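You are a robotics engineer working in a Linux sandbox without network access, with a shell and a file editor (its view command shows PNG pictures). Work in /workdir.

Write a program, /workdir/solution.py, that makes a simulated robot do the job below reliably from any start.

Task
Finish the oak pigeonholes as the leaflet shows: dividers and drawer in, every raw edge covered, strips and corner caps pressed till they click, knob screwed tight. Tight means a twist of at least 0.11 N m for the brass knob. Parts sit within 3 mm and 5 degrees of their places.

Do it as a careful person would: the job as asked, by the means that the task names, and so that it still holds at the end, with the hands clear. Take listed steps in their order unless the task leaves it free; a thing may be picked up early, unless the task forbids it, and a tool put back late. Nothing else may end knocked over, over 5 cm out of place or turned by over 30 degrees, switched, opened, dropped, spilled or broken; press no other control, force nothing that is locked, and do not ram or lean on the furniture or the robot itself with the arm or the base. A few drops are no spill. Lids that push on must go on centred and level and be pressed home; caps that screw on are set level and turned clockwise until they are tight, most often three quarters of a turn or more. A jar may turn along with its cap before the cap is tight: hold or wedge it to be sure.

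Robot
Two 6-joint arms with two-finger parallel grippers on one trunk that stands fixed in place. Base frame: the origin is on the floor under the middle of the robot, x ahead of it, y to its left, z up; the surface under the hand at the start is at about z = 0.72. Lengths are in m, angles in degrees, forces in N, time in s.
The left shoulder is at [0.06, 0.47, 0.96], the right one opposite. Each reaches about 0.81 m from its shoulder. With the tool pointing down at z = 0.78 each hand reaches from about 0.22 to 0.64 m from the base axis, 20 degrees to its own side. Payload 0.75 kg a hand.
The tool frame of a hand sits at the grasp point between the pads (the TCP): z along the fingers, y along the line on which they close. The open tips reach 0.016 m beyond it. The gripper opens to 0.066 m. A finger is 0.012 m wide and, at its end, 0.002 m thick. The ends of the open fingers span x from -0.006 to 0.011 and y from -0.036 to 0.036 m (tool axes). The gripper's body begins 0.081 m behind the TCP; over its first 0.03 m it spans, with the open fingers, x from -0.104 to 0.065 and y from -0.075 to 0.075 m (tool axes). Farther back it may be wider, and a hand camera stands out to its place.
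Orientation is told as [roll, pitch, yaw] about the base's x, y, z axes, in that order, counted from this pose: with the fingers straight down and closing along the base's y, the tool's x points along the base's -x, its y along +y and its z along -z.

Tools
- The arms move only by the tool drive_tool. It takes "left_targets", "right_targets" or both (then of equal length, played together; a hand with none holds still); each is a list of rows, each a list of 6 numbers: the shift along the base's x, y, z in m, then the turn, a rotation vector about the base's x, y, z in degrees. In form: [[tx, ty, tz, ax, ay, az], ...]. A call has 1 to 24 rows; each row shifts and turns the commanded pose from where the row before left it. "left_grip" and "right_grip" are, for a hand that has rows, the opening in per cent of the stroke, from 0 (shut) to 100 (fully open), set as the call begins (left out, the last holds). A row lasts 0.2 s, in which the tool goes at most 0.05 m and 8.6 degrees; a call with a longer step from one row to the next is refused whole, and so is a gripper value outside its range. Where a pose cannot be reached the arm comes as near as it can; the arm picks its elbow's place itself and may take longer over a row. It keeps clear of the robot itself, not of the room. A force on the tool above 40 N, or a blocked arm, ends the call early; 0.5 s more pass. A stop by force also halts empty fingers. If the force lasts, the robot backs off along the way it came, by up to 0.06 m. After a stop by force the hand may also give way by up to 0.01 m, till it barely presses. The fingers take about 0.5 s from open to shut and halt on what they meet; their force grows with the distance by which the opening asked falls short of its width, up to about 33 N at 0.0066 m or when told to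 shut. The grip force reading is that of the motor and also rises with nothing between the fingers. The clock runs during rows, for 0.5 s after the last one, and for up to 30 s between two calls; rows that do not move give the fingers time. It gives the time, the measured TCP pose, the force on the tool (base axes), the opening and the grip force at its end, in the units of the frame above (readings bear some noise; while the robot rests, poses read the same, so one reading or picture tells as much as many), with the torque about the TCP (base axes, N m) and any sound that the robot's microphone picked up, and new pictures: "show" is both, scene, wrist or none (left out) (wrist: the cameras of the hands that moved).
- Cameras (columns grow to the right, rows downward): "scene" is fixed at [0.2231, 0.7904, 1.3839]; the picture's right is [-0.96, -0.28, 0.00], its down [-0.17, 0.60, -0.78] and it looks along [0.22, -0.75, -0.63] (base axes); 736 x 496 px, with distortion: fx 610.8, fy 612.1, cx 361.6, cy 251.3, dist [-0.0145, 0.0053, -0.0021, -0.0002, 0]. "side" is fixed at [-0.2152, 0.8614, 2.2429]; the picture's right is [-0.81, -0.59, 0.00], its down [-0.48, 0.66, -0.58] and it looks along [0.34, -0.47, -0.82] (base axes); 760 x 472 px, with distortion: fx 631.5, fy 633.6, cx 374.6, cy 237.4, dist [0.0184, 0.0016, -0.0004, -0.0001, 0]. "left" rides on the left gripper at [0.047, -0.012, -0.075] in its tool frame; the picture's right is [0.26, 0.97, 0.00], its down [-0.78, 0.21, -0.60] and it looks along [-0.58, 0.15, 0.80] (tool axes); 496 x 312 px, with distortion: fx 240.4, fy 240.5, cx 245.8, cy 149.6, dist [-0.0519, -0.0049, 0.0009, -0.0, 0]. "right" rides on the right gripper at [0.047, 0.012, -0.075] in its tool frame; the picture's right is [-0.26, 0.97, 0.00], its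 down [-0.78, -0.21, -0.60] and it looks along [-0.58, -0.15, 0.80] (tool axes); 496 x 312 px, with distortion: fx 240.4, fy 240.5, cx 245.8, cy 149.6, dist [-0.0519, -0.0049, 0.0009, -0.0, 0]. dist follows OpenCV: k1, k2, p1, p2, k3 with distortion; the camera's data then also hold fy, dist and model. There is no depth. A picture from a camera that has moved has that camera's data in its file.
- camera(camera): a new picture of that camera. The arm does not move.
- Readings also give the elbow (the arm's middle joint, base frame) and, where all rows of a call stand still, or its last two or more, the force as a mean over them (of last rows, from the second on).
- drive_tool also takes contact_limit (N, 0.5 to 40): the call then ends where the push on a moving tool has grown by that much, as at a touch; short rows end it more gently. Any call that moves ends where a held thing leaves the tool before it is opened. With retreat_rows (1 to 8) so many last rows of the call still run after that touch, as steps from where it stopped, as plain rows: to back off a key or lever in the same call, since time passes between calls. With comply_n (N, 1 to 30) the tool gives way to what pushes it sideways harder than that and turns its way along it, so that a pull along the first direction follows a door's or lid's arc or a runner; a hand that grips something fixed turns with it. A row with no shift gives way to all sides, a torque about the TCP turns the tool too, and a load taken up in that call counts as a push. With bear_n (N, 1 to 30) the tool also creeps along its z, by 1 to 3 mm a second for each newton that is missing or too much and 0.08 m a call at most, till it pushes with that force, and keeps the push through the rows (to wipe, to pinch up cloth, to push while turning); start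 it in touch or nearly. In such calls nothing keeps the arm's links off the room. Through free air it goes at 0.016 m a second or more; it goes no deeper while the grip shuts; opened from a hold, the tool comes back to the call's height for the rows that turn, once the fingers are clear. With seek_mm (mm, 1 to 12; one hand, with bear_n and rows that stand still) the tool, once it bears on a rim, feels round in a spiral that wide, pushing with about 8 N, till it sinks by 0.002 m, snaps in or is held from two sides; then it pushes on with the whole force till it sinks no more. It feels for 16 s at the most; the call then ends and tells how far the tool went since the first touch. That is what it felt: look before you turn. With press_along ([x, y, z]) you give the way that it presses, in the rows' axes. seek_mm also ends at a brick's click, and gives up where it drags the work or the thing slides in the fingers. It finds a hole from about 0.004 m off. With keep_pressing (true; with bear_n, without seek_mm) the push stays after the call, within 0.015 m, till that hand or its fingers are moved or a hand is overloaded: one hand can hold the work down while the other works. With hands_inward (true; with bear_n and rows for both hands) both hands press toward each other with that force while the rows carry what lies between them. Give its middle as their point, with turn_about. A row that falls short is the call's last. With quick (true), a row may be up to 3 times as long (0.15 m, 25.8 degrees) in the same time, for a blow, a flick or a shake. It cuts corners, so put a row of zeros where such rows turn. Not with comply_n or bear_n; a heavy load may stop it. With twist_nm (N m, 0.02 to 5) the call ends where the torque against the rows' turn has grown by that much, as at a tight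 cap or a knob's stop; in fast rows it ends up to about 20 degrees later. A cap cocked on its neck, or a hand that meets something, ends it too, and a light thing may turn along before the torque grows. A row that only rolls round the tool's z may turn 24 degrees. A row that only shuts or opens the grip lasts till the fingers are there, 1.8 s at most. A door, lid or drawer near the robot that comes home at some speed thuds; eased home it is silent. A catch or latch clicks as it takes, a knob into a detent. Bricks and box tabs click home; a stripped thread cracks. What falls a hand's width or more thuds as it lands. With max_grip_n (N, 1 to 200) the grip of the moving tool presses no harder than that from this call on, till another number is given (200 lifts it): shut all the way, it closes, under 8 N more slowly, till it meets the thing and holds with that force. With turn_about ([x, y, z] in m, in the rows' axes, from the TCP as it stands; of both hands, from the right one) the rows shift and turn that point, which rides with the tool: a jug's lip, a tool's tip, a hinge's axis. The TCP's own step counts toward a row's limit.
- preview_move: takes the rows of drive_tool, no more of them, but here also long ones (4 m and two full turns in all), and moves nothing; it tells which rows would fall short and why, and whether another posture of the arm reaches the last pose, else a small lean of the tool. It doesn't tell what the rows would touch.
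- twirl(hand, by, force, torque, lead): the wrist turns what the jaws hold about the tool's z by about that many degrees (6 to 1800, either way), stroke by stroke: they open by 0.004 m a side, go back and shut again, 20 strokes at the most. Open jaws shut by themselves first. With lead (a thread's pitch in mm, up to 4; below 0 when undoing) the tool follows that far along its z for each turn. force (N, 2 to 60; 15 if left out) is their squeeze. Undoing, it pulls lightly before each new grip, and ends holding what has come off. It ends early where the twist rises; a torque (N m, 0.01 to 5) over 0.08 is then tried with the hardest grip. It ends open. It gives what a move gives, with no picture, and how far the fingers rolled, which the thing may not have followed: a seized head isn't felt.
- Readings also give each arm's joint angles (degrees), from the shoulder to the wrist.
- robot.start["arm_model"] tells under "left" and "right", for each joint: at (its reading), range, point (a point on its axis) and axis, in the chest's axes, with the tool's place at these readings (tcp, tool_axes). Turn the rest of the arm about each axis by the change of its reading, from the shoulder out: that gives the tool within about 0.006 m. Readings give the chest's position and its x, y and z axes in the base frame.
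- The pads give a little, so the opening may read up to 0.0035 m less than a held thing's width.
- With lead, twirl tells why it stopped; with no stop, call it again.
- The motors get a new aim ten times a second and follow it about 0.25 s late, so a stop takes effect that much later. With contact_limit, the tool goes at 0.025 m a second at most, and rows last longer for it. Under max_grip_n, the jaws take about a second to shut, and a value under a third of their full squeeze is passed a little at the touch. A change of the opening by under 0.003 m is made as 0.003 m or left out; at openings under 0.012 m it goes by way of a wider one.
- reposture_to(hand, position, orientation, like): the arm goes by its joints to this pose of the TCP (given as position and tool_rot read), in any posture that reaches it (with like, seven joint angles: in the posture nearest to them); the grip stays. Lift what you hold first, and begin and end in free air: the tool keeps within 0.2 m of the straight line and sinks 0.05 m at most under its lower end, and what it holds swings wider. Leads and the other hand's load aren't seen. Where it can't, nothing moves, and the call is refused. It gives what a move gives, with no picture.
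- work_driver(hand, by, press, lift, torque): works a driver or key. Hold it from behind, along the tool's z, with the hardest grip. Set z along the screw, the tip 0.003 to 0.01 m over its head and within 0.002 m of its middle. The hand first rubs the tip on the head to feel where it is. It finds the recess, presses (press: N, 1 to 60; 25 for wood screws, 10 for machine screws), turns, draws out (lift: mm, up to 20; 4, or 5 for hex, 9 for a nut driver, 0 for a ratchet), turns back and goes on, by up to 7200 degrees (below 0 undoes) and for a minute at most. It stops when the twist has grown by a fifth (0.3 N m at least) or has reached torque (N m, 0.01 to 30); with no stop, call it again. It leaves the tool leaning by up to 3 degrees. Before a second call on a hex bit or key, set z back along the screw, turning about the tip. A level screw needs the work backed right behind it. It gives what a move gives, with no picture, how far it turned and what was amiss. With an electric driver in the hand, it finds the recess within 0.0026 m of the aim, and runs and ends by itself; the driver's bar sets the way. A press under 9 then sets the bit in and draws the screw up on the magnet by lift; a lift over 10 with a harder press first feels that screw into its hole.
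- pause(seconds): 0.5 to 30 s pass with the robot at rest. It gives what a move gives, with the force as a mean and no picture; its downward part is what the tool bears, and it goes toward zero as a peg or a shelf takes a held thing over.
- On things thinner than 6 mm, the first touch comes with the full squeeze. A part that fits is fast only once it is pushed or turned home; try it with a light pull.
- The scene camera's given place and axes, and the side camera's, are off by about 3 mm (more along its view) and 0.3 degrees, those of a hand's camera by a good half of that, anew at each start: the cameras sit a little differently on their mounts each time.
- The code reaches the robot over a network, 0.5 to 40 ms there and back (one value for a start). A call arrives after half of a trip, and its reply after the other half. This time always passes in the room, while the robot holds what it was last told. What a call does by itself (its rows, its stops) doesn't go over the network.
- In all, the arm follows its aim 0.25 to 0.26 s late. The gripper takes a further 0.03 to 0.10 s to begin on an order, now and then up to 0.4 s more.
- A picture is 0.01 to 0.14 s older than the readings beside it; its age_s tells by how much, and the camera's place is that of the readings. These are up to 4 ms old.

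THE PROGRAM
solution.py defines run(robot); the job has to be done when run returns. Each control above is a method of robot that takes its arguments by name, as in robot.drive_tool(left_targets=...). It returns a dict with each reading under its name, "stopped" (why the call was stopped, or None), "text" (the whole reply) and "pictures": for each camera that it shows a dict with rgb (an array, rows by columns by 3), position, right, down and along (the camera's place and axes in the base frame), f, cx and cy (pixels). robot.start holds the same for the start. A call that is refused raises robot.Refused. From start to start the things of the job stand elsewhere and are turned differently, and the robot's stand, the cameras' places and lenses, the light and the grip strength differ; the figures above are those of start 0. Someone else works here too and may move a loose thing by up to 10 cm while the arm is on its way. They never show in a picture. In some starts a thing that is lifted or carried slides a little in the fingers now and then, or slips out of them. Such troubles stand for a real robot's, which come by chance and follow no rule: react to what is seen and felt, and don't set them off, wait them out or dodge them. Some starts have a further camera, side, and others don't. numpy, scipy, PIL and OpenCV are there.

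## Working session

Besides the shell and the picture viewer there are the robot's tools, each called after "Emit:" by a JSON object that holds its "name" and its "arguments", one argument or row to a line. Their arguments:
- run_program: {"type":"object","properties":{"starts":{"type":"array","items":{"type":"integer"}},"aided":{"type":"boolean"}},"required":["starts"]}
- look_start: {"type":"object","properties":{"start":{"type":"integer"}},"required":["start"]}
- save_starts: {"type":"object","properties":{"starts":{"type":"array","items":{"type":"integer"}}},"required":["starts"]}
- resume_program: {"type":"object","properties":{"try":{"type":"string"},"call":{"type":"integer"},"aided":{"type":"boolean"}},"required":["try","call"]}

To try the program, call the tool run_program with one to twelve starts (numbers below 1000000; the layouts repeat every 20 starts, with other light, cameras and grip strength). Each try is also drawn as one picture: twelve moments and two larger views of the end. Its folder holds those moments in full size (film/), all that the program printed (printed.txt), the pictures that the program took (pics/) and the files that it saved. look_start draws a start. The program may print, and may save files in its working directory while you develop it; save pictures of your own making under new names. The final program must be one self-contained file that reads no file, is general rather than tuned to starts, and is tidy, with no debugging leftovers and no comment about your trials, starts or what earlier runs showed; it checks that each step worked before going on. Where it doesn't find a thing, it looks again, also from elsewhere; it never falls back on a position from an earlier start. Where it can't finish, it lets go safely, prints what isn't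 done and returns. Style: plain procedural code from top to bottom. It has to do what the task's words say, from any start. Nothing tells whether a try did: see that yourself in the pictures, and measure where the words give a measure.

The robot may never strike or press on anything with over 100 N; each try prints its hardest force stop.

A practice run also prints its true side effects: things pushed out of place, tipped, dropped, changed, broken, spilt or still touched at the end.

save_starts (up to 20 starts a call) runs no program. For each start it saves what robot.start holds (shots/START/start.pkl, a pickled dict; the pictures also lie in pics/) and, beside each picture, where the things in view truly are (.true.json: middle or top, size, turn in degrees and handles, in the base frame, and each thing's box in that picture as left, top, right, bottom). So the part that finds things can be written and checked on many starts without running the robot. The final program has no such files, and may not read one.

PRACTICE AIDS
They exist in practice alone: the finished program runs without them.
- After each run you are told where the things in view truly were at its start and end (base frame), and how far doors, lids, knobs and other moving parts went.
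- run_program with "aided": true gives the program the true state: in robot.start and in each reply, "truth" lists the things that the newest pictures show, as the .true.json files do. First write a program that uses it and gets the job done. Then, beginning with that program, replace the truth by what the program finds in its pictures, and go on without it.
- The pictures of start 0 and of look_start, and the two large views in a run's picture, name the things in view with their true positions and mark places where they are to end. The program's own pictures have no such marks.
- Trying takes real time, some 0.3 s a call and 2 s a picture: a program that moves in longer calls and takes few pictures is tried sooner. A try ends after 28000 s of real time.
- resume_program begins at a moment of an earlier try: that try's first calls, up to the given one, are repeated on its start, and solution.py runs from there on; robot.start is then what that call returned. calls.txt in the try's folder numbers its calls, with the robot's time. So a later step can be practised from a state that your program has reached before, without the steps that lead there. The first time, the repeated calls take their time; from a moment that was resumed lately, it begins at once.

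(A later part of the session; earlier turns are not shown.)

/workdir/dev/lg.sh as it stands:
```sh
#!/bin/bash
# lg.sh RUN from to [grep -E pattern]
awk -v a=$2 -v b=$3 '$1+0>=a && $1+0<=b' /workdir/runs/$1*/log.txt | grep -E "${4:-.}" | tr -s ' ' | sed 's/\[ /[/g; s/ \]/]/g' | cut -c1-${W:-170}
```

Emit:
{"name": "run_program", "arguments": {
  "starts": [54,55,56,57,58,59,60,61,62,63,64,65]
}}

```text
start 54: the program ran to its end; ended at 516 s after 208 calls; force stops 0; side effects: none; picture: runs/038_start54/film.png
truly, at the start (base frame, m): upright divider middle [0.503, 0.375, 0.768], turned -90.0 degrees; upright divider middle [0.503, 0.325, 0.768], turned -90.0 degrees; short divider middle [0.558, 0.275, 0.768], turned 0.0 degrees; short divider middle [0.448, 0.275, 0.768], turned 0.0 degrees; short divider middle [0.558, 0.225, 0.768], turned 0.0 degrees; little drawer middle [0.443, 0.21, 0.784], turned 0.0 degrees; corner cap middle [0.338, 0.375, 0.739], turned -90.0 degrees; corner cap middle [0.338, 0.333, 0.739], turned -90.0 degrees; corner cap middle [0.338, 0.291, 0.739], turned -90.0 degrees; corner cap middle [0.338, 0.249, 0.739], turned -90.0 degrees; long edge strip middle [0.448, -0.22, 0.747], turned 0.0 degrees; medium edge strip middle [0.398, -0.298, 0.747], turned -90.0 degrees; medium edge strip middle [0.398, -0.376, 0.747], turned -90.0 degrees; long edge strip middle [0.448, -0.259, 0.747], turned 0.0 degrees; medium edge strip middle [0.398, -0.337, 0.747], turned -90.0 degrees; medium edge strip middle [0.398, -0.415, 0.747], turned -90.0 degrees
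truly, at the end (base frame, m): upright divider middle [0.503, 0.375, 0.768], turned -90.0 degrees; upright divider middle [0.503, 0.325, 0.768], turned -90.0 degrees; short divider middle [0.558, 0.275, 0.768], turned 0.0 degrees; short divider middle [0.448, 0.275, 0.768], turned 0.0 degrees; short divider middle [0.558, 0.225, 0.768], turned 0.0 degrees; little drawer middle [0.443, 0.21, 0.784], turned 0.0 degrees; corner cap middle [0.399, 0.049, 0.752], turned -35.0 degrees; corner cap middle [0.338, 0.333, 0.739], turned -90.0 degrees; corner cap middle [0.338, 0.291, 0.739], turned -90.0 degrees; corner cap middle [0.338, 0.249, 0.739], turned -90.0 degrees; long edge strip middle [0.448, -0.22, 0.747], turned 0.0 degrees; medium edge strip middle [0.398, -0.298, 0.747], turned -90.0 degrees; medium edge strip middle [0.398, -0.376, 0.747], turned -90.0 degrees; long edge strip middle [0.351, -0.015, 0.83], turned -90.0 degrees; medium edge strip middle [0.398, -0.337, 0.747], turned -90.0 degrees; medium edge strip middle [0.398, -0.415, 0.747], turned -90.0 degrees
far right cap  held thing left the tool; the commanded pose is now the measured one

right divider strip        ~~~~^^^^^^^^
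TypeError: 'NoneType' object is not subscriptable

ok far strip

start 55: the program ran to its end; ended at 408 s after 159 calls; force stops 0; side effects: none; picture: runs/038_start55/film.png
truly, at the start (base frame, m): upright divider middle [0.503, 0.375, 0.768], turned -90.0 degrees; upright divider middle [0.503, 0.325, 0.768], turned -90.0 degrees; short divider middle [0.558, 0.275, 0.768], turned 0.0 degrees; short divider middle [0.448, 0.275, 0.768], turned 0.0 degrees; short divider middle [0.558, 0.225, 0.768], turned 0.0 degrees; little drawer middle [0.443, 0.21, 0.784], turned 0.0 degrees; corner cap middle [0.338, 0.375, 0.739], turned -90.0 degrees; corner cap middle [0.338, 0.333, 0.739], turned -90.0 degrees; corner cap middle [0.338, 0.291, 0.739], turned -90.0 degrees; corner cap middle [0.338, 0.249, 0.739], turned -90.0 degrees; long edge strip middle [0.448, -0.22, 0.747], turned 0.0 degrees; medium edge strip middle [0.398, -0.298, 0.747], turned -90.0 degrees; medium edge strip middle [0.398, -0.376, 0.747], turned -90.0 degrees; long edge strip middle [0.448, -0.259, 0.747], turned 0.0 degrees; medium edge strip middle [0.398, -0.337, 0.747], turned -90.0 degrees; medium edge strip middle [0.398, -0.415, 0.747], turned -90.0 degrees
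truly, at the end (base frame, m): upright divider middle [0.503, 0.375, 0.768], turned -90.0 degrees; upright divider middle [0.503, 0.325, 0.768], turned -90.0 degrees; short divider middle [0.558, 0.275, 0.768], turned 0.0 degrees; short divider middle [0.448, 0.275, 0.768], turned 0.0 degrees; short divider middle [0.558, 0.225, 0.768], turned 0.0 degrees; little drawer middle [0.443, 0.21, 0.784], turned 0.0 degrees; corner cap middle [0.338, 0.375, 0.739], turned -90.0 degrees; corner cap middle [0.338, 0.333, 0.739], turned -90.0 degrees; corner cap middle [0.338, 0.291, 0.739], turned -90.0 degrees; corner cap middle [0.321, 0.238, 0.746], turned -89.0 degrees; long edge strip middle [0.448, -0.22, 0.747], turned 0.0 degrees; medium edge strip middle [0.398, -0.298, 0.747], turned -90.0 degrees; medium edge strip middle [0.398, -0.376, 0.747], turned -90.0 degrees; long edge strip middle [0.448, -0.259, 0.747], turned 0.0 degrees; medium edge strip middle [0.398, -0.337, 0.747], turned -90.0 degrees; medium edge strip middle [0.398, -0.415, 0.747], turned -90.0 degrees
near left cap 
<run_path>.Trouble: the left hand doesn't get to [-151.  253.  117.]

left wall strip        ~~~~^^^^^^^^
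TypeError: 'NoneType' object is not subscriptable

knob ts place")
<run_path>.Trouble: no hand can take the knob to its place

start 56: the program ran to its end; ended at 433 s after 185 calls; force stops 0; side effects: none; picture: runs/038_start56/film.png
truly, at the start (base frame, m): upright divider middle [0.503, 0.375, 0.768], turned -90.0 degrees; upright divider middle [0.503, 0.325, 0.768], turned -90.0 degrees; short divider middle [0.558, 0.275, 0.768], turned 0.0 degrees; short divider middle [0.448, 0.275, 0.768], turned 0.0 degrees; short divider middle [0.558, 0.225, 0.768], turned 0.0 degrees; little drawer middle [0.443, 0.21, 0.784], turned 0.0 degrees; corner cap middle [0.338, 0.375, 0.739], turned -90.0 degrees; corner cap middle [0.338, 0.333, 0.739], turned -90.0 degrees; corner cap middle [0.338, 0.291, 0.739], turned -90.0 degrees; corner cap middle [0.338, 0.249, 0.739], turned -90.0 degrees; long edge strip middle [0.448, -0.22, 0.747], turned 0.0 degrees; medium edge strip middle [0.398, -0.298, 0.747], turned -90.0 degrees; medium edge strip middle [0.398, -0.376, 0.747], turned -90.0 degrees; long edge strip middle [0.448, -0.259, 0.747], turned 0.0 degrees; medium edge strip middle [0.398, -0.337, 0.747], turned -90.0 degrees; medium edge strip middle [0.398, -0.415, 0.747], turned -90.0 degrees
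truly, at the end (base frame, m): upright divider middle [0.503, 0.375, 0.768], turned -90.0 degrees; upright divider middle [0.503, 0.325, 0.768], turned -90.0 degrees; short divider middle [0.558, 0.275, 0.768], turned 0.0 degrees; short divider middle [0.448, 0.275, 0.768], turned 0.0 degrees; short divider middle [0.558, 0.225, 0.768], turned 0.0 degrees; little drawer middle [0.443, 0.21, 0.784], turned 0.0 degrees; corner cap middle [0.338, 0.375, 0.739], turned -90.0 degrees; corner cap middle [0.338, 0.333, 0.739], turned -90.0 degrees; corner cap middle [0.351, -0.158, 0.83], turned 91.0 degrees; corner cap middle [0.338, 0.249, 0.739], turned -90.0 degrees; long edge strip middle [0.448, -0.22, 0.747], turned 0.0 degrees; medium edge strip middle [0.398, -0.298, 0.747], turned -90.0 degrees; medium edge strip middle [0.398, -0.376, 0.747], turned -90.0 degrees; long edge strip middle [0.448, -0.259, 0.747], turned 0.0 degrees; medium edge strip middle [0.398, -0.337, 0.747], turned -90.0 degrees; medium edge strip middle [0.398, -0.415, 0.747], turned -90.0 degrees
ok far left cap
left upright strip        ~~~~^^^^^^^^
TypeError: 'NoneType' object is not subscriptable

ok left divider strip

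start 57: the program ran to its end; ended at 368 s after 159 calls; force stops 0; side effects: none; picture: runs/038_start57/film.png
truly, at the start (base frame, m): upright divider middle [0.503, 0.375, 0.768], turned -90.0 degrees; upright divider middle [0.503, 0.325, 0.768], turned -90.0 degrees; short divider middle [0.558, 0.275, 0.768], turned 0.0 degrees; short divider middle [0.448, 0.275, 0.768], turned 0.0 degrees; short divider middle [0.558, 0.225, 0.768], turned 0.0 degrees; little drawer middle [0.443, 0.21, 0.784], turned 0.0 degrees; corner cap middle [0.338, 0.375, 0.739], turned -90.0 degrees; corner cap middle [0.338, 0.333, 0.739], turned -90.0 degrees; corner cap middle [0.338, 0.291, 0.739], turned -90.0 degrees; corner cap middle [0.338, 0.249, 0.739], turned -90.0 degrees; long edge strip middle [0.448, -0.22, 0.747], turned 0.0 degrees; medium edge strip middle [0.398, -0.298, 0.747], turned -90.0 degrees; medium edge strip middle [0.398, -0.376, 0.747], turned -90.0 degrees; long edge strip middle [0.448, -0.259, 0.747], turned 0.0 degrees; medium edge strip middle [0.398, -0.337, 0.747], turned -90.0 degrees; medium edge strip middle [0.398, -0.415, 0.747], turned -90.0 degrees
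truly, at the end (base frame, m): upright divider middle [0.503, 0.375, 0.768], turned -90.0 degrees; upright divider middle [0.503, 0.325, 0.768], turned -90.0 degrees; short divider middle [0.558, 0.275, 0.768], turned 0.0 degrees; short divider middle [0.448, 0.275, 0.768], turned 0.0 degrees; short divider middle [0.558, 0.225, 0.768], turned 0.0 degrees; little drawer middle [0.443, 0.21, 0.784], turned 0.0 degrees; corner cap middle [0.555, -0.158, 0.829], turned 179.0 degrees; corner cap middle [0.338, 0.333, 0.739], turned -90.0 degrees; corner cap middle [0.338, 0.291, 0.739], turned -90.0 degrees; corner cap middle [0.338, 0.249, 0.739], turned -90.0 degrees; long edge strip middle [0.448, -0.22, 0.747], turned 0.0 degrees; medium edge strip middle [0.398, -0.298, 0.747], turned -90.0 degrees; medium edge strip middle [0.398, -0.376, 0.747], turned -90.0 degrees; long edge strip middle [0.448, -0.259, 0.747], turned 0.0 degrees; medium edge strip middle [0.398, -0.337, 0.747], turned -90.0 degrees; medium edge strip middle [0.398, -0.415, 0.747], turned -90.0 degrees
ok far right cap
ok knob
right upright strip        ~~~~^^^^^^^^
TypeError: 'NoneType' object is not subscriptable

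start 58: the program ran to its end; ended at 338 s after 153 calls; force stops 0; side effects: none; picture: runs/038_start58/film.png
truly, at the start (base frame, m): upright divider middle [0.503, 0.375, 0.768], turned -90.0 degrees; upright divider middle [0.503, 0.325, 0.768], turned -90.0 degrees; short divider middle [0.558, 0.275, 0.768], turned 0.0 degrees; short divider middle [0.448, 0.275, 0.768], turned 0.0 degrees; short divider middle [0.558, 0.225, 0.768], turned 0.0 degrees; little drawer middle [0.443, 0.21, 0.784], turned 0.0 degrees; corner cap middle [0.338, 0.375, 0.739], turned -90.0 degrees; corner cap middle [0.338, 0.333, 0.739], turned -90.0 degrees; corner cap middle [0.338, 0.291, 0.739], turned -90.0 degrees; corner cap middle [0.338, 0.249, 0.739], turned -90.0 degrees; long edge strip middle [0.448, -0.22, 0.747], turned 0.0 degrees; medium edge strip middle [0.398, -0.298, 0.747], turned -90.0 degrees; medium edge strip middle [0.398, -0.376, 0.747], turned -90.0 degrees; long edge strip middle [0.448, -0.259, 0.747], turned 0.0 degrees; medium edge strip middle [0.398, -0.337, 0.747], turned -90.0 degrees; medium edge strip middle [0.398, -0.415, 0.747], turned -90.0 degrees
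truly, at the end (base frame, m): upright divider middle [0.503, 0.375, 0.768], turned -90.0 degrees; upright divider middle [0.503, 0.325, 0.768], turned -90.0 degrees; short divider middle [0.558, 0.275, 0.768], turned 0.0 degrees; short divider middle [0.448, 0.275, 0.768], turned 0.0 degrees; short divider middle [0.558, 0.225, 0.768], turned 0.0 degrees; little drawer middle [0.443, 0.21, 0.784], turned 0.0 degrees; corner cap middle [0.338, 0.375, 0.739], turned -90.0 degrees; corner cap middle [0.35, -0.157, 0.829], turned 179.0 degrees; corner cap middle [0.338, 0.291, 0.739], turned -90.0 degrees; corner cap middle [0.338, 0.249, 0.739], turned -90.0 degrees; long edge strip middle [0.448, -0.22, 0.747], turned 0.0 degrees; medium edge strip middle [0.398, -0.298, 0.747], turned -90.0 degrees; medium edge strip middle [0.398, -0.376, 0.747], turned -90.0 degrees; long edge strip middle [0.448, -0.259, 0.747], turned 0.0 degrees; medium edge strip middle [0.398, -0.337, 0.747], turned -90.0 degrees; medium edge strip middle [0.398, -0.415, 0.747], turned -90.0 degrees
ok near right cap
ok middle divider strip
right wall strip        ~~~~^^^^^^^^
TypeError: 'NoneType' object is not subscriptable

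start 59: the program ran to its end; ended at 612 s after 239 calls; force stops 0; side effects: none; picture: runs/038_start59/film.png
truly, at the start (base frame, m): upright divider middle [0.503, 0.375, 0.768], turned -90.0 degrees; upright divider middle [0.503, 0.325, 0.768], turned -90.0 degrees; short divider middle [0.558, 0.275, 0.768], turned 0.0 degrees; short divider middle [0.448, 0.275, 0.768], turned 0.0 degrees; short divider middle [0.558, 0.225, 0.768], turned 0.0 degrees; little drawer middle [0.443, 0.21, 0.784], turned 0.0 degrees; corner cap middle [0.338, 0.375, 0.739], turned -90.0 degrees; corner cap middle [0.338, 0.333, 0.739], turned -90.0 degrees; corner cap middle [0.338, 0.291, 0.739], turned -90.0 degrees; corner cap middle [0.338, 0.249, 0.739], turned -90.0 degrees; long edge strip middle [0.448, -0.22, 0.747], turned 0.0 degrees; medium edge strip middle [0.398, -0.298, 0.747], turned -90.0 degrees; medium edge strip middle [0.398, -0.376, 0.747], turned -90.0 degrees; long edge strip middle [0.448, -0.259, 0.747], turned 0.0 degrees; medium edge strip middle [0.398, -0.337, 0.747], turned -90.0 degrees; medium edge strip middle [0.398, -0.415, 0.747], turned -90.0 degrees
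truly, at the end (base frame, m): upright divider middle [0.505, 0.375, 0.768], turned -90.0 degrees; upright divider middle [0.505, 0.325, 0.768], turned -90.0 degrees; short divider middle [0.56, 0.275, 0.768], turned 0.0 degrees; short divider middle [0.45, 0.275, 0.768], turned 0.0 degrees; short divider middle [0.559, 0.225, 0.768], turned 0.0 degrees; little drawer middle [0.444, 0.21, 0.784], turned 0.0 degrees; corner cap middle [0.34, 0.375, 0.739], turned -90.0 degrees; corner cap middle [0.34, 0.333, 0.739], turned -90.0 degrees; corner cap middle [0.351, 0.127, 0.83], turned 0.0 degrees; corner cap middle [0.34, 0.249, 0.739], turned -90.0 degrees; long edge strip middle [0.426, -0.191, 0.744], turned 0.0 degrees; medium edge strip middle [0.398, -0.298, 0.747], turned -90.0 degrees; medium edge strip middle [0.398, -0.376, 0.747], turned -90.0 degrees; long edge strip middle [0.448, -0.259, 0.747], turned 0.0 degrees; medium edge strip middle [0.398, -0.337, 0.747], turned -90.0 degrees; medium edge strip middle [0.398, -0.415, 0.747], turned -90.0 degrees
ok knob
ok far left cap
near strip <run_path>.Trouble: the right hand doesn't get to [-148. -173.  130.]

start 60: the program ran to its end; ended at 602 s after 253 calls; force stops 0; side effects: none; picture: runs/038_start60/film.png
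truly, at the start (base frame, m): upright divider middle [0.503, 0.375, 0.768], turned -90.0 degrees; upright divider middle [0.503, 0.325, 0.768], turned -90.0 degrees; short divider middle [0.558, 0.275, 0.768], turned 0.0 degrees; short divider middle [0.448, 0.275, 0.768], turned 0.0 degrees; short divider middle [0.558, 0.225, 0.768], turned 0.0 degrees; little drawer middle [0.443, 0.21, 0.784], turned 0.0 degrees; corner cap middle [0.338, 0.375, 0.739], turned -90.0 degrees; corner cap middle [0.338, 0.333, 0.739], turned -90.0 degrees; corner cap middle [0.338, 0.291, 0.739], turned -90.0 degrees; corner cap middle [0.338, 0.249, 0.739], turned -90.0 degrees; long edge strip middle [0.448, -0.22, 0.747], turned 0.0 degrees; medium edge strip middle [0.398, -0.298, 0.747], turned -90.0 degrees; medium edge strip middle [0.398, -0.376, 0.747], turned -90.0 degrees; long edge strip middle [0.448, -0.259, 0.747], turned 0.0 degrees; medium edge strip middle [0.398, -0.337, 0.747], turned -90.0 degrees; medium edge strip middle [0.398, -0.415, 0.747], turned -90.0 degrees
truly, at the end (base frame, m): upright divider middle [0.503, 0.375, 0.768], turned -90.0 degrees; upright divider middle [0.503, 0.325, 0.768], turned -90.0 degrees; short divider middle [0.558, 0.275, 0.768], turned 0.0 degrees; short divider middle [0.448, 0.275, 0.768], turned 0.0 degrees; short divider middle [0.558, 0.225, 0.768], turned 0.0 degrees; little drawer middle [0.443, 0.21, 0.784], turned 0.0 degrees; corner cap middle [0.556, -0.159, 0.829], turned 180.0 degrees; corner cap middle [0.338, 0.333, 0.739], turned -90.0 degrees; corner cap middle [0.338, 0.291, 0.739], turned -90.0 degrees; corner cap middle [0.338, 0.249, 0.739], turned -90.0 degrees; long edge strip middle [0.448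, -0.22, 0.747], turned 0.0 degrees; medium edge strip middle [0.398, -0.298, 0.747], turned -90.0 degrees; medium edge strip middle [0.398, -0.376, 0.747], turned -90.0 degrees; long edge strip middle [0.102, 0.185, 0.053], turned 118.0 degrees; medium edge strip middle [0.398, -0.337, 0.747], turned -90.0 degrees; medium edge strip middle [0.398, -0.415, 0.747], turned -90.0 degrees
ok knob
ok far right cap
ok far strip

start 61: the program ran to its end; ended at 353 s after 157 calls; force stops 1, the hardest at 41 N; side effects: none; picture: runs/038_start61/film.png
truly, at the start (base frame, m): upright divider middle [0.503, 0.375, 0.768], turned -90.0 degrees; upright divider middle [0.503, 0.325, 0.768], turned -90.0 degrees; short divider middle [0.558, 0.275, 0.768], turned 0.0 degrees; short divider middle [0.448, 0.275, 0.768], turned 0.0 degrees; short divider middle [0.558, 0.225, 0.768], turned 0.0 degrees; little drawer middle [0.443, 0.21, 0.784], turned 0.0 degrees; corner cap middle [0.338, 0.375, 0.739], turned -90.0 degrees; corner cap middle [0.338, 0.333, 0.739], turned -90.0 degrees; corner cap middle [0.338, 0.291, 0.739], turned -90.0 degrees; corner cap middle [0.338, 0.249, 0.739], turned -90.0 degrees; long edge strip middle [0.448, -0.22, 0.747], turned 0.0 degrees; medium edge strip middle [0.398, -0.298, 0.747], turned -90.0 degrees; medium edge strip middle [0.398, -0.376, 0.747], turned -90.0 degrees; long edge strip middle [0.448, -0.259, 0.747], turned 0.0 degrees; medium edge strip middle [0.398, -0.337, 0.747], turned -90.0 degrees; medium edge strip middle [0.398, -0.415, 0.747], turned -90.0 degrees
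truly, at the end (base frame, m): upright divider middle [0.503, 0.375, 0.768], turned -90.0 degrees; upright divider middle [0.503, 0.325, 0.768], turned -90.0 degrees; short divider middle [0.558, 0.275, 0.768], turned 0.0 degrees; short divider middle [0.448, 0.275, 0.768], turned 0.0 degrees; short divider middle [0.558, 0.225, 0.768], turned 0.0 degrees; little drawer middle [0.443, 0.21, 0.784], turned 0.0 degrees; corner cap middle [0.338, 0.375, 0.739], turned -90.0 degrees; corner cap middle [0.38, -0.125, 0.752], turned 10.0 degrees; corner cap middle [0.338, 0.291, 0.739], turned -90.0 degrees; corner cap middle [0.338, 0.249, 0.739], turned -90.0 degrees; long edge strip middle [0.448, -0.22, 0.747], turned 0.0 degrees; medium edge strip middle [0.398, -0.298, 0.747], turned -90.0 degrees; medium edge strip middle [0.398, -0.376, 0.747], turned -90.0 degrees; long edge strip middle [0.448, -0.259, 0.747], turned 0.0 degrees; medium edge strip middle [0.398, -0.337, 0.747], turned -90.0 degrees; medium edge strip middle [0.398, -0.415, 0.747], turned -90.0 degrees
near right cap ) (hand on the other arm); the commanded pose is now the measured one

ok right divider strip
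left wall strip        ~~~~^^^^^^^^
TypeError: 'NoneType' object is not subscriptable

start 62: the program ran to its end; ended at 473 s after 185 calls; force stops 0; side effects: none; picture: runs/038_start62/film.png
truly, at the start (base frame, m): upright divider middle [0.503, 0.375, 0.768], turned -90.0 degrees; upright divider middle [0.503, 0.325, 0.768], turned -90.0 degrees; short divider middle [0.558, 0.275, 0.768], turned 0.0 degrees; short divider middle [0.448, 0.275, 0.768], turned 0.0 degrees; short divider middle [0.558, 0.225, 0.768], turned 0.0 degrees; little drawer middle [0.443, 0.21, 0.784], turned 0.0 degrees; corner cap middle [0.338, 0.375, 0.739], turned -90.0 degrees; corner cap middle [0.338, 0.333, 0.739], turned -90.0 degrees; corner cap middle [0.338, 0.291, 0.739], turned -90.0 degrees; corner cap middle [0.338, 0.249, 0.739], turned -90.0 degrees; long edge strip middle [0.448, -0.22, 0.747], turned 0.0 degrees; medium edge strip middle [0.398, -0.298, 0.747], turned -90.0 degrees; medium edge strip middle [0.398, -0.376, 0.747], turned -90.0 degrees; long edge strip middle [0.448, -0.259, 0.747], turned 0.0 degrees; medium edge strip middle [0.398, -0.337, 0.747], turned -90.0 degrees; medium edge strip middle [0.398, -0.415, 0.747], turned -90.0 degrees
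truly, at the end (base frame, m): upright divider middle [0.503, 0.375, 0.768], turned -90.0 degrees; upright divider middle [0.503, 0.325, 0.768], turned -90.0 degrees; short divider middle [0.558, 0.275, 0.768], turned 0.0 degrees; short divider middle [0.448, 0.275, 0.768], turned 0.0 degrees; short divider middle [0.558, 0.225, 0.768], turned 0.0 degrees; little drawer middle [0.446, 0.21, 0.784], turned -2.0 degrees; corner cap middle [0.338, 0.375, 0.739], turned -90.0 degrees; corner cap middle [0.338, 0.333, 0.739], turned -90.0 degrees; corner cap middle [0.364, 0.269, 0.745], turned 161.0 degrees; corner cap middle [0.338, 0.249, 0.739], turned -90.0 degrees; long edge strip middle [0.448, -0.22, 0.747], turned 0.0 degrees; medium edge strip middle [0.398, -0.298, 0.747], turned -90.0 degrees; medium edge strip middle [0.398, -0.376, 0.747], turned -90.0 degrees; long edge strip middle [0.448, -0.259, 0.747], turned 0.0 degrees; medium edge strip middle [0.398, -0.337, 0.747], turned -90.0 degrees; medium edge strip middle [0.398, -0.415, 0.747], turned -90.0 degrees
far left cap ')
          ^^^^^^^^^^^^^^^^^^^^^^^^^^
<run_path>.Trouble: six tries

left upright strip        ~~~~^^^^^^^^
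TypeError: 'NoneType' object is not subscriptable

ok knob

start 63: the program ran to its end; ended at 325 s after 151 calls; force stops 0; side effects: none; picture: runs/038_start63/film.png
truly, at the start (base frame, m): upright divider middle [0.503, 0.375, 0.768], turned -90.0 degrees; upright divider middle [0.503, 0.325, 0.768], turned -90.0 degrees; short divider middle [0.558, 0.275, 0.768], turned 0.0 degrees; short divider middle [0.448, 0.275, 0.768], turned 0.0 degrees; short divider middle [0.558, 0.225, 0.768], turned 0.0 degrees; little drawer middle [0.443, 0.21, 0.784], turned 0.0 degrees; corner cap middle [0.338, 0.375, 0.739], turned -90.0 degrees; corner cap middle [0.338, 0.333, 0.739], turned -90.0 degrees; corner cap middle [0.338, 0.291, 0.739], turned -90.0 degrees; corner cap middle [0.338, 0.249, 0.739], turned -90.0 degrees; long edge strip middle [0.448, -0.22, 0.747], turned 0.0 degrees; medium edge strip middle [0.398, -0.298, 0.747], turned -90.0 degrees; medium edge strip middle [0.398, -0.376, 0.747], turned -90.0 degrees; long edge strip middle [0.448, -0.259, 0.747], turned 0.0 degrees; medium edge strip middle [0.398, -0.337, 0.747], turned -90.0 degrees; medium edge strip middle [0.398, -0.415, 0.747], turned -90.0 degrees
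truly, at the end (base frame, m): upright divider middle [0.503, 0.375, 0.768], turned -90.0 degrees; upright divider middle [0.503, 0.325, 0.768], turned -90.0 degrees; short divider middle [0.558, 0.275, 0.768], turned 0.0 degrees; short divider middle [0.448, 0.275, 0.768], turned 0.0 degrees; short divider middle [0.558, 0.225, 0.768], turned 0.0 degrees; little drawer middle [0.443, 0.21, 0.784], turned 0.0 degrees; corner cap middle [0.35, 0.128, 0.83], turned 180.0 degrees; corner cap middle [0.338, 0.333, 0.739], turned -90.0 degrees; corner cap middle [0.338, 0.291, 0.739], turned -90.0 degrees; corner cap middle [0.338, 0.249, 0.739], turned -90.0 degrees; long edge strip middle [0.448, -0.22, 0.747], turned 0.0 degrees; medium edge strip middle [0.398, -0.298, 0.747], turned -90.0 degrees; medium edge strip middle [0.398, -0.376, 0.747], turned -90.0 degrees; long edge strip middle [0.448, -0.259, 0.747], turned 0.0 degrees; medium edge strip middle [0.398, -0.337, 0.747], turned -90.0 degrees; medium edge strip middle [0.398, -0.415, 0.747], turned -90.0 degrees
ok left divider strip
right upright strip        ~~~~^^^^^^^^
TypeError: 'NoneType' object is not subscriptable

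ok far right cap

start 64: the program ran to its end; ended at 177 s after 69 calls; force stops 2, the hardest at 47 N; side effects: none; picture: runs/038_start64/film.png
truly, at the start (base frame, m): upright divider middle [0.503, 0.375, 0.768], turned -90.0 degrees; upright divider middle [0.503, 0.325, 0.768], turned -90.0 degrees; short divider middle [0.558, 0.275, 0.768], turned 0.0 degrees; short divider middle [0.448, 0.275, 0.768], turned 0.0 degrees; short divider middle [0.558, 0.225, 0.768], turned 0.0 degrees; little drawer middle [0.443, 0.21, 0.784], turned 0.0 degrees; corner cap middle [0.338, 0.375, 0.739], turned -90.0 degrees; corner cap middle [0.338, 0.333, 0.739], turned -90.0 degrees; corner cap middle [0.338, 0.291, 0.739], turned -90.0 degrees; corner cap middle [0.338, 0.249, 0.739], turned -90.0 degrees; long edge strip middle [0.448, -0.22, 0.747], turned 0.0 degrees; medium edge strip middle [0.398, -0.298, 0.747], turned -90.0 degrees; medium edge strip middle [0.398, -0.376, 0.747], turned -90.0 degrees; long edge strip middle [0.448, -0.259, 0.747], turned 0.0 degrees; medium edge strip middle [0.398, -0.337, 0.747], turned -90.0 degrees; medium edge strip middle [0.398, -0.415, 0.747], turned -90.0 degrees
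truly, at the end (base frame, m): upright divider middle [0.503, 0.375, 0.768], turned -90.0 degrees; upright divider middle [0.503, 0.325, 0.768], turned -90.0 degrees; short divider middle [0.558, 0.275, 0.768], turned 0.0 degrees; short divider middle [0.448, 0.275, 0.768], turned 0.0 degrees; short divider middle [0.558, 0.225, 0.768], turned 0.0 degrees; little drawer middle [0.443, 0.21, 0.784], turned 0.0 degrees; corner cap middle [0.338, 0.375, 0.739], turned -90.0 degrees; corner cap middle [0.338, 0.333, 0.739], turned -90.0 degrees; corner cap middle [0.338, 0.291, 0.739], turned -90.0 degrees; corner cap middle [0.387, -0.018, 0.752], turned -49.0 degrees; long edge strip middle [0.448, -0.22, 0.747], turned 0.0 degrees; medium edge strip middle [0.398, -0.298, 0.747], turned -90.0 degrees; medium edge strip middle [0.398, -0.376, 0.747], turned -90.0 degrees; long edge strip middle [0.448, -0.259, 0.747], turned 0.0 degrees; medium edge strip middle [0.398, -0.337, 0.747], turned -90.0 degrees; medium edge strip middle [0.398, -0.415, 0.747], turned -90.0 degrees
near left cap ) (hand on the other arm); the commanded pose is now the measured one

start 65: the program ran to its end; ended at 786 s after 272 calls; force stops 0; side effects: none; picture: runs/038_start65/film.png
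truly, at the start (base frame, m): upright divider middle [0.503, 0.375, 0.768], turned -90.0 degrees; upright divider middle [0.503, 0.325, 0.768], turned -90.0 degrees; short divider middle [0.558, 0.275, 0.768], turned 0.0 degrees; short divider middle [0.448, 0.275, 0.768], turned 0.0 degrees; short divider middle [0.558, 0.225, 0.768], turned 0.0 degrees; little drawer middle [0.443, 0.21, 0.784], turned 0.0 degrees; corner cap middle [0.338, 0.375, 0.739], turned -90.0 degrees; corner cap middle [0.338, 0.333, 0.739], turned -90.0 degrees; corner cap middle [0.338, 0.291, 0.739], turned -90.0 degrees; corner cap middle [0.338, 0.249, 0.739], turned -90.0 degrees; long edge strip middle [0.448, -0.22, 0.747], turned 0.0 degrees; medium edge strip middle [0.398, -0.298, 0.747], turned -90.0 degrees; medium edge strip middle [0.398, -0.376, 0.747], turned -90.0 degrees; long edge strip middle [0.448, -0.259, 0.747], turned 0.0 degrees; medium edge strip middle [0.398, -0.337, 0.747], turned -90.0 degrees; medium edge strip middle [0.398, -0.415, 0.747], turned -90.0 degrees
truly, at the end (base frame, m): upright divider middle [0.503, 0.375, 0.768], turned -90.0 degrees; upright divider middle [0.503, 0.325, 0.768], turned -90.0 degrees; short divider middle [0.558, 0.275, 0.768], turned 0.0 degrees; short divider middle [0.448, 0.275, 0.768], turned 0.0 degrees; short divider middle [0.558, 0.225, 0.768], turned 0.0 degrees; little drawer middle [0.443, 0.21, 0.784], turned 0.0 degrees; corner cap middle [0.338, 0.375, 0.739], turned -90.0 degrees; corner cap middle [0.338, 0.333, 0.739], turned -90.0 degrees; corner cap middle [0.555, 0.128, 0.829], turned -89.0 degrees; corner cap middle [0.338, 0.249, 0.739], turned -90.0 degrees; long edge strip middle [0.447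, -0.231, 0.756], turned -14.0 degrees; medium edge strip middle [0.398, -0.298, 0.747], turned -90.0 degrees; medium edge strip middle [0.398, -0.376, 0.747], turned -90.0 degrees; long edge strip middle [0.448, -0.259, 0.747], turned 0.0 degrees; medium edge strip middle [0.398, -0.337, 0.747], turned -90.0 degrees; medium edge strip middle [0.398, -0.415, 0.747], turned -90.0 degrees
middle divider strip        ~~~~^^^^^^^^
TypeError: 'NoneType' object is not subscriptable

near strip ')
          ^^^^^^^^^^^^^^^^^^^^^^^^^^
<run_path>.Trouble: six tries

ok far left cap
```

```bash
cd /workdir; for s in 54 55 59 60 61; do echo "=== $s"; W=150 dev/lg.sh 038_start$s 0 400 "PLAN|meet|taken|grip|FAILED|CHECK [fOd]|\*\*\*|dragged|fallen|SLID|NATURAL" | sed 's/clock.*//'; done
```

```text
=== 54
17 grip far right cap 14.5 of 16 [-1.52 0.44 -0.44 -0.18 0.18 0.47]
20 *** drive_tool ['heard: thud']
20 == CHECK dropped far right cap 
41 fallen far right cap [-135.09 390.54 7.21] [-26.6 87.7 168.81] 0.59 4
41 == CHECK found far right cap 
41 PLAN DRAG far right cap left (array([31., -16., -0.]), array([125., 386., -32., 2., -8., 30.]))
49 dragged [-4.98 1.81 -3.52 0.61 0.9 0.13] [-2.4, 1.5, 1.5]
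71 fallen far right cap [-122.78 387.66 1.82] [-105.54 0.41 -160.89] 0.62 5
71 == CHECK found far right cap 
71 PLAN far right cap ('left', 90, 0, 0, 5.5) ('right', 7.7, 0, 10, 0, 0) True
79 grip far right cap 14.5 of 16.0 [-0.16 -0.27 -0.35 0.22 -0.07 0.11]
82 meet 3.62 [-60. 0. 210. 66.18 74.77 -25.25]
92 taken over 11.0 [1.97 -2.35 -0.31 -0.03 0.56 -0.81]
93 *** drive_tool ['heard: thud', 'stopped in row 1 (right hand): the held thing left the tool; the commanded pose is now the measured one']
93 FAILED Traceback (most recent call last):
 set_grip(cell, giver, giving["width"] + OPEN_TO_TAKE)
 File "solution.py", line 1088, in set_grip
 return send(cell, arm, [arm["aim"]], grip=width, **options)
93 == CHECK failed far right cap 
100 FAILED Traceback (most recent call last):
100 == CHECK failed right divider strip 
115 grip far strip 14.7 of 16 [1.28 0.35 -0.01 -0.35 -0.35 0.29]
118 == CHECK dropped far strip 
135 fallen far strip [-12.66 -222.89 7.38] [-178.93 0. 97.37] 0.67 5
135 == CHECK found far strip 
135 PLAN far strip ('right', 90, 0, 36, 0) ('left', 6.4, 0, 20, -11, 180) False
147 grip far strip 7.0 of 14.0 [2.03 1.9 1.65 0.34 -0.54 -0.2]
166 fallen far strip [-12.8 -224.57 7.71] [0.26 0.05 -92.27] 0.67 5
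166 == CHECK found far strip 
166 PLAN far strip ('right', 90, 0, 36, -4) ('left', 6.4, 0, 20, -11, 180) False
174 grip far strip 6.7 of 8.0 [0.19 -0.17 -0.92 0.06 -0.36 0.]
177 meet 0.39 [-130. 0. 210. -41.06 20.24 -15.1]
187 taken over 14.7 [0.15 0.3 0.37 -0.08 -0.14 0.21]
208 == CHECK OK far strip 
=== 55
17 grip near left cap 14.5 of 16 [-0.61 -0.16 -0.75 0.39 0.1 -0.51]
20 *** drive_tool ['heard: thud']
20 == CHECK dropped near left cap 
41 fallen near left cap [-140.6 253.77 7.21] [19.11 89.13 -159.51] 0.66 5
41 == CHECK found near left cap 
41 PLAN near left cap ('left', 7.7, 0, 45, 0, 270) ('left', 7.7, 0, 45, 0, 270) True
44 *** drive_tool ["left hand out of reach, approached as far as the arm can: row 2 (row 2: the arm would meet the robot's body; short by 0.011 m and 
46 *** drive_tool ["left hand out of reach, approached as far as the arm can: row 1 (row 1: the arm would meet the robot's body; short by 0.011 m and 
48 *** drive_tool ["left hand out of reach, approached as far as the arm can: row 1 (row 1: the arm would meet the robot's body; short by 0.031 m and 
49 *** drive_tool ["left hand out of reach, approached as far as the arm can: row 1 (row 1: the arm would meet the robot's body; short by 0.032 m and 
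50 *** drive_tool ["left hand out of reach, approached as far as the arm can: row 1 (row 1: the arm would meet the robot's body; short by 0.032 m and 
51 *** drive_tool ["left hand out of reach, approached as far as the arm can: row 1 (row 1: the arm would meet the robot's body; short by 0.03 m and 1
52 grip near left cap 0.0 of 16 [-1.83 -0.55 87.86 -0.42 0.55 -0.12]
54 *** drive_tool ["left hand out of reach, approached as far as the arm can: row 1 (row 1: the arm would meet the robot's body; short by 0.011 m and 
76 fallen near left cap [-140.7 253.69 7.23] [-6.28 89.2 174.93] 0.66 5
76 == CHECK found near left cap 
76 PLAN near left cap ('left', 7.7, 0, 40, 0, 270) ('left', 7.7, 0, 40, 0, 270) True
79 *** drive_tool ["left hand out of reach, approached as far as the arm can: row 1 (row 1: the arm would meet the robot's body; short by 0.008 m and 
81 *** drive_tool ["left hand out of reach, approached as far as the arm can: row 1 (row 1: the arm would meet the robot's body; short by 0.011 m and 
83 *** drive_tool ["left hand out of reach, approached as far as the arm can: row 1 (row 1: the arm would meet the robot's body; short by 0.036 m and 
84 *** drive_tool ["left hand out of reach, approached as far as the arm can: row 1 (row 1: the arm would meet the robot's body; short by 0.035 m and 
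85 *** drive_tool ["left hand out of reach, approached as far as the arm can: row 1 (row 1: the arm would meet the robot's body; short by 0.035 m and 
86 *** drive_tool ["left hand out of reach, approached as far as the arm can: row 1 (row 1: the arm would meet the robot's body; short by 0.035 m and 
87 grip near left cap 0.0 of 16 [0.91 1.05 101.62 0.23 0.49 0.13]
89 *** drive_tool ["left hand out of reach, approached as far as the arm can: row 1 (row 1: the arm would meet the robot's body; short by 0.013 m and 
110 fallen near left cap [-140.64 253.35 7.21] [-9.33 88.63 169.98] 0.65 5
110 == CHECK found near left cap 
110 PLAN near left cap ('left', 7.7, 0, 20, 0, 270) ('left', 7.7, 0, 20, 0, 270) True
111 *** drive_tool ["left hand out of reach, approached as far as the arm can: row 17 (row 17: the arm would meet the robot's body; short by 0.002 m a
112 *** drive_tool ["left hand out of reach, approached as far as the arm can: row 2 (row 2: the arm would meet the robot's body; short by 0.001 m and
113 *** drive_tool ["left hand out of reach, approached as far as the arm can: row 2 (row 2: the arm would meet the robot's body; short by 0.001 m and
113 FAILED Traceback (most recent call last):
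 travel(cell, arm, raised(high, max(115 - apply(high, TIP)[2], 0)), grip=plan["opening"])
113 == CHECK failed near left cap 
120 FAILED Traceback (most recent call last):
120 == CHECK failed left wall strip 
133 grip knob 23.1 of 24 [1.11 -1.3 0.62 -0.09 -0.1 0.12]
136 == CHECK dropped knob 
153 fallen knob [-60.31 172.74 0.52] [-179.04 4.7 -179.16] 0.6 5
153 == CHECK found knob 
153 FAILED Traceback (most recent call last):
153 == CHECK failed knob 
=== 59
18 grip knob 23.2 of 24 [0.08 0.59 -0.34 0.3 -0.08 -0.4]
21 *** drive_tool ['heard: thud']
21 == CHECK dropped knob 
38 fallen knob [-161.47 280.51 1.46] [-179.17 7.83 173.32] 0.44 5
38 == CHECK found knob 
38 PLAN knob ('left', 75, 0, 0, 5.5) ('right', 9, 0, 0, 0, 45) True
47 grip knob 22.1 of 24.0 [-3.77 -0.88 -0.53 -0.15 -0.01 -0.49]
50 meet 2.82 [-60. 0. 210. 90.78 -21.24 21.12]
61 taken over 27.3 [-0.56 0.08 2.67 0.04 -0.13 0.01]
77 == CHECK OK knob 
86 grip far left cap 14.3 of 16 [0.42 -0.48 -0.64 0.07 -0.36 0.09]
89 *** drive_tool ['heard: thud']
89 == CHECK dropped far left cap 
108 fallen far left cap [-144.99 293.56 -0.62] [-114.72 0.16 -178.79] 0.6 5
108 == CHECK found far left cap 
108 PLAN far left cap ('left', 90, 0, 0, 2) ('right', 7.7, 0, 35, 0, 90) False
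115 grip far left cap 14.3 of 16.0 [-0.17 0.15 -0.6 -0.05 0.05 -0.27]
118 meet 2.0 [-60. 0. 210. 93.76 58.45 -11.44]
128 taken over 14.3 [-0.12 -0.16 -1.05 -0.05 0.18 0.13]
147 == CHECK OK far left cap 
157 grip near strip 14.9 of 16 [-1.6 -0.38 -2.98 -0.28 0.42 0.18]
160 *** drive_tool ['heard: thud']
160 == CHECK dropped near strip 
177 fallen near strip [-5.69 -170.95 7.43] [-1.32 0.02 -93.28] 0.69 5
177 == CHECK found near strip 
177 PLAN DRAG near strip right (array([-35., 1., 0.]), array([6., -173., -34., -20., -20., -88.]))
184 dragged [1.11 -7.47 -3.55 -0.58 0.39 -0.4] [5.4, 0.9, 0.6]
202 fallen near strip [-29.57 -180.77 7.68] [-179.83 -0.01 -88.07] 0.63 5
202 == CHECK found near strip 
202 PLAN near strip ('right', 270, -30, 115, 2) ('left', 6.4, 0, 10, 0, 180) True
211 grip near strip 15.9 of 14.0 [0.01 -0.43 -0.48 -0.01 0.04 -0.13]
232 fallen near strip [-27.81 -180.67 7.81] [-179.69 0. -88.43] 0.63 5
232 == CHECK found near strip 
232 PLAN near strip ('right', 270, -30, 115, 3.8) ('left', 6.4, 0, 10, 0, 180) True
232 FAILED Traceback (most recent call last):
 travel(cell, arm, raised(high, max(115 - apply(high, TIP)[2], 0)), grip=plan["opening"])
232 == CHECK failed near strip 
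=== 60
18 grip knob 23.0 of 24 [0.11 0.25 0.02 0.34 -0.07 -0.09]
21 == CHECK dropped knob 
40 fallen knob [-77.75 220.52 0.35] [174.91 -2.83 -179.52] 0.69 5
40 == CHECK found knob 
40 PLAN knob ('left', 15, -15, 0, 2) ('right', 9, 90, 0, 0, 315) True
48 grip knob 23.3 of 24.0 [0.35 -0.3 0.08 0.46 0.06 0.2]
51 meet 3.15 [-60. 0. 250. 6.61 -92.85 109.71]
61 taken over 23.3 [-0.26 0.35 -0.14 0.23 -0.08 0.02]
78 == CHECK OK knob 
88 grip far right cap 14.4 of 16 [0.16 -0.58 -0.51 -0.32 -0.28 0.17]
91 *** drive_tool ['heard: thud']
91 == CHECK dropped far right cap 
112 fallen far right cap [-113.89 404.77 -0.54] [-90.23 -0.46 -179.06] 0.6 4
112 == CHECK found far right cap 
112 PLAN far right cap ('left', 90, 0, 0, 2) ('right', 7.7, 0, 15, 0, 0) True
121 grip far right cap 14.4 of 16.0 [1.48 -0.69 0.22 -0.15 0.02 -0.27]
124 meet 2.76 [-60. 0. 250. 87.89 34.64 -4.3]
135 taken over 14.4 [0.14 0.06 -0.15 -0. 0.17 0.08]
150 *** drive_tool ['heard: snap']
154 == CHECK OK far right cap 
162 grip far strip 14.6 of 16 [1.04 -0.75 -0.22 0.04 0.01 -0.06]
165 == CHECK dropped far strip 
182 fallen far strip [-3.9 -217.46 7.46] [-0.61 -0.01 -89.92] 0.77 5
182 == CHECK found far strip 
182 PLAN DRAG far strip right (array([-35., 0., 0.]), array([-1., -218., -32., -2., -8., -30.]))
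190 dragged [5.65 -4.01 0.96 0.36 -0.49 -0.27] [6.5, 1.8, 4.1]
208 fallen far strip [-8.7 -218.18 7.74] [-0.58 -0.11 -90.] 0.77 5
208 == CHECK found far strip 
208 PLAN far strip ('right', 90, 0, 115, -2.6) ('left', 6.4, 0, 5, 0, 180) False
216 grip far strip 6.7 of 8.0 [0.3 -0.66 -0.27 0.25 0.01 -0.2]
219 meet 0.73 [-130. 90. 210. -49.77 15.03 -27.81]
230 taken over 0.0 [1.39 0.87 -0.14 0.14 0.15 0.05]
231 *** drive_tool ['heard: thud, thud']
253 == CHECK OK far strip 
=== 61
17 grip near right cap 14.5 of 16 [0.45 1. -0.53 0.07 0.14 -0.1]
20 *** drive_tool ['heard: thud']
20 == CHECK dropped near right cap 
41 fallen near right cap [-76.6 295.18 7.38] [6.11 88.22 115.56] 0.6 5
41 == CHECK found near right cap 
41 PLAN near right cap ('left', 0, 0, 0, 2) ('right', 7.7, 180, 55, 0, 270) False
51 grip near right cap 14.5 of 16.0 [1.21 0.45 -0.19 -0.23 -0.22 0.12]
54 meet 3.87 [-60. 0. 290. -120.37 112.24 -52.68]
65 taken over 21.2 [-0.03 0.12 0.66 0.28 0.1 0.1]
66 *** drive_tool ['heard: thud']
68 *** drive_tool ['stops so far: 1, the hardest at 41 N', 'stopped in row 5 (left hand): the force on the tool passed its limit at 41 N (the readings
68 FAILED Traceback (most recent call last):
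68 == CHECK failed near right cap 
69 *** drive_tool ['stops so far: 1, the hardest at 41 N']
70 *** drive_tool ['stops so far: 1, the hardest at 41 N']
71 *** drive_tool ['stops so far: 1, the hardest at 41 N']
72 *** drive_tool ['stops so far: 1, the hardest at 41 N']
73 *** drive_tool ['stops so far: 1, the hardest at 41 N']
74 *** drive_tool ['stops so far: 1, the hardest at 41 N']
75 *** drive_tool ['stops so far: 1, the hardest at 41 N']
76 *** drive_tool ['stops so far: 1, the hardest at 41 N']
77 *** drive_tool ['stops so far: 1, the hardest at 41 N']
78 *** drive_tool ['stops so far: 1, the hardest at 41 N']
79 *** drive_tool ['stops so far: 1, the hardest at 41 N']
80 *** drive_tool ['stops so far: 1, the hardest at 41 N']
81 *** drive_tool ['stops so far: 1, the hardest at 41 N']
82 *** drive_tool ['stops so far: 1, the hardest at 41 N']
83 *** drive_tool ['stops so far: 1, the hardest at 41 N']
84 *** drive_tool ['stops so far: 1, the hardest at 41 N']
84 grip right divider strip 10.9 of 12 [-0.49 0.45 -0.69 -0.13 0.05 0.17]
85 *** drive_tool ['stops so far: 1, the hardest at 41 N']
86 *** drive_tool ['stops so far: 1, the hardest at 41 N']
87 *** drive_tool ['heard: thud', 'stops so far: 1, the hardest at 41 N']
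87 == CHECK dropped right divider strip 
88 *** drive_tool ['stops so far: 1, the hardest at 41 N']
89 *** drive_tool ['stops so far: 1, the hardest at 41 N']
90 *** drive_tool ['stops so far: 1, the hardest at 41 N']
91 *** drive_tool ['stops so far: 1, the hardest at 41 N']
92 *** drive_tool ['stops so far: 1, the hardest at 41 N']
93 *** drive_tool ['stops so far: 1, the hardest at 41 N']
94 *** drive_tool ['stops so far: 1, the hardest at 41 N']
95 *** drive_tool ['stops so far: 1, the hardest at 41 N']
96 *** drive_tool ['stops so far: 1, the hardest at 41 N']
97 *** drive_tool ['stops so far: 1, the hardest at 41 N']
98 *** drive_tool ['stops so far: 1, the hardest at 41 N']
99 *** drive_tool ['stops so far: 1, the hardest at 41 N']
100 *** drive_tool ['stops so far: 1, the hardest at 41 N']
101 *** drive_tool ['stops so far: 1, the hardest at 41 N']
102 *** drive_tool ['stops so far: 1, the hardest at 41 N']
103 *** drive_tool ['stops so far: 1, the hardest at 41 N']
104 *** drive_tool ['stops so far: 1, the hardest at 41 N']
104 fallen right divider strip [112.69 -262.69 6.11] [1.59 -0.11 -90.11] 0.74 5
104 == CHECK found right divider strip 
104 PLAN right divider strip ('right', 90, 0, -20, -4) ('left', 6.4, 180, 5, -6, 0) True
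105 *** drive_tool ['stops so far: 1, the hardest at 41 N']
106 *** drive_tool ['stops so far: 1, the hardest at 41 N']
107 *** drive_tool ['stops so far: 1, the hardest at 41 N']
108 *** drive_tool ['stops so far: 1, the hardest at 41 N']
109 *** drive_tool ['stops so far: 1, the hardest at 41 N']
110 *** drive_tool ['stops so far: 1, the hardest at 41 N']
111 *** drive_tool ['stops so far: 1, the hardest at 41 N']
112 *** drive_tool ['stops so far: 1, the hardest at 41 N']
113 *** drive_tool ['stops so far: 1, the hardest at 41 N']
113 grip right divider strip 6.7 of 8.0 [0.18 0.28 0.81 -0. -0.18 -0.15]
114 *** drive_tool ['stops so far: 1, the hardest at 41 N']
115 *** drive_tool ['stops so far: 1, the hardest at 41 N']
116 *** drive_tool ['stops so far: 1, the hardest at 41 N']
116 meet 2.56 [-60. 0. 210. -23.03 -37.31 -17.88]
117 *** drive_tool ['stops so far: 1, the hardest at 41 N']
118 *** drive_tool ['stops so far: 1, the hardest at 41 N']
119 *** drive_tool ['stops so far: 1, the hardest at 41 N']
120 *** drive_tool ['stops so far: 1, the hardest at 41 N']
121 *** drive_tool ['stops so far: 1, the hardest at 41 N']
122 *** drive_tool ['stops so far: 1, the hardest at 41 N']
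123 *** drive_tool ['stops so far: 1, the hardest at 41 N']
124 *** drive_tool ['stops so far: 1, the hardest at 41 N']
125 *** drive_tool ['stops so far: 1, the hardest at 41 N']
126 *** drive_tool ['stops so far: 1, the hardest at 41 N']
126 taken over 10.7 [0.2 0.35 0.67 -0.16 -0.03 0.15]
127 *** drive_tool ['stops so far: 1, the hardest at 41 N']
128 *** drive_tool ['stops so far: 1, the hardest at 41 N']
129 *** drive_tool ['stops so far: 1, the hardest at 41 N']
130 *** drive_tool ['stops so far: 1, the hardest at 41 N']
131 *** drive_tool ['stops so far: 1, the hardest at 41 N']
132 *** drive_tool ['stops so far: 1, the hardest at 41 N']
133 *** drive_tool ['stops so far: 1, the hardest at 41 N']
134 *** drive_tool ['stops so far: 1, the hardest at 41 N']
135 *** drive_tool ['stops so far: 1, the hardest at 41 N']
136 *** drive_tool ['stops so far: 1, the hardest at 41 N']
137 *** drive_tool ['stops so far: 1, the hardest at 41 N']
138 *** drive_tool ['stops so far: 1, the hardest at 41 N']
139 *** drive_tool ['stops so far: 1, the hardest at 41 N']
140 *** drive_tool ['stops so far: 1, the hardest at 41 N']
141 *** drive_tool ['stops so far: 1, the hardest at 41 N']
142 *** drive_tool ['stops so far: 1, the hardest at 41 N']
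143 *** drive_tool ['stops so far: 1, the hardest at 41 N']
144 *** drive_tool ['stops so far: 1, the hardest at 41 N']
145 *** drive_tool ['stops so far: 1, the hardest at 41 N']
146 *** drive_tool ['stops so far: 1, the hardest at 41 N']
147 *** drive_tool ['stops so far: 1, the hardest at 41 N']
148 *** drive_tool ['stops so far: 1, the hardest at 41 N']
149 *** drive_tool ['stops so far: 1, the hardest at 41 N']
150 *** drive_tool ['stops so far: 1, the hardest at 41 N']
151 *** drive_tool ['stops so far: 1, the hardest at 41 N']
151 == CHECK OK right divider strip 
151 FAILED Traceback (most recent call last):
151 == CHECK failed left wall strip 
152 *** drive_tool ['stops so far: 1, the hardest at 41 N']
153 *** drive_tool ['stops so far: 1, the hardest at 41 N']
154 *** drive_tool ['stops so far: 1, the hardest at 41 N']
155 *** drive_tool ['stops so far: 1, the hardest at 41 N']
156 *** drive_tool ['stops so far: 1, the hardest at 41 N']
157 *** drive_tool ['stops so far: 1, the hardest at 41 N']
```

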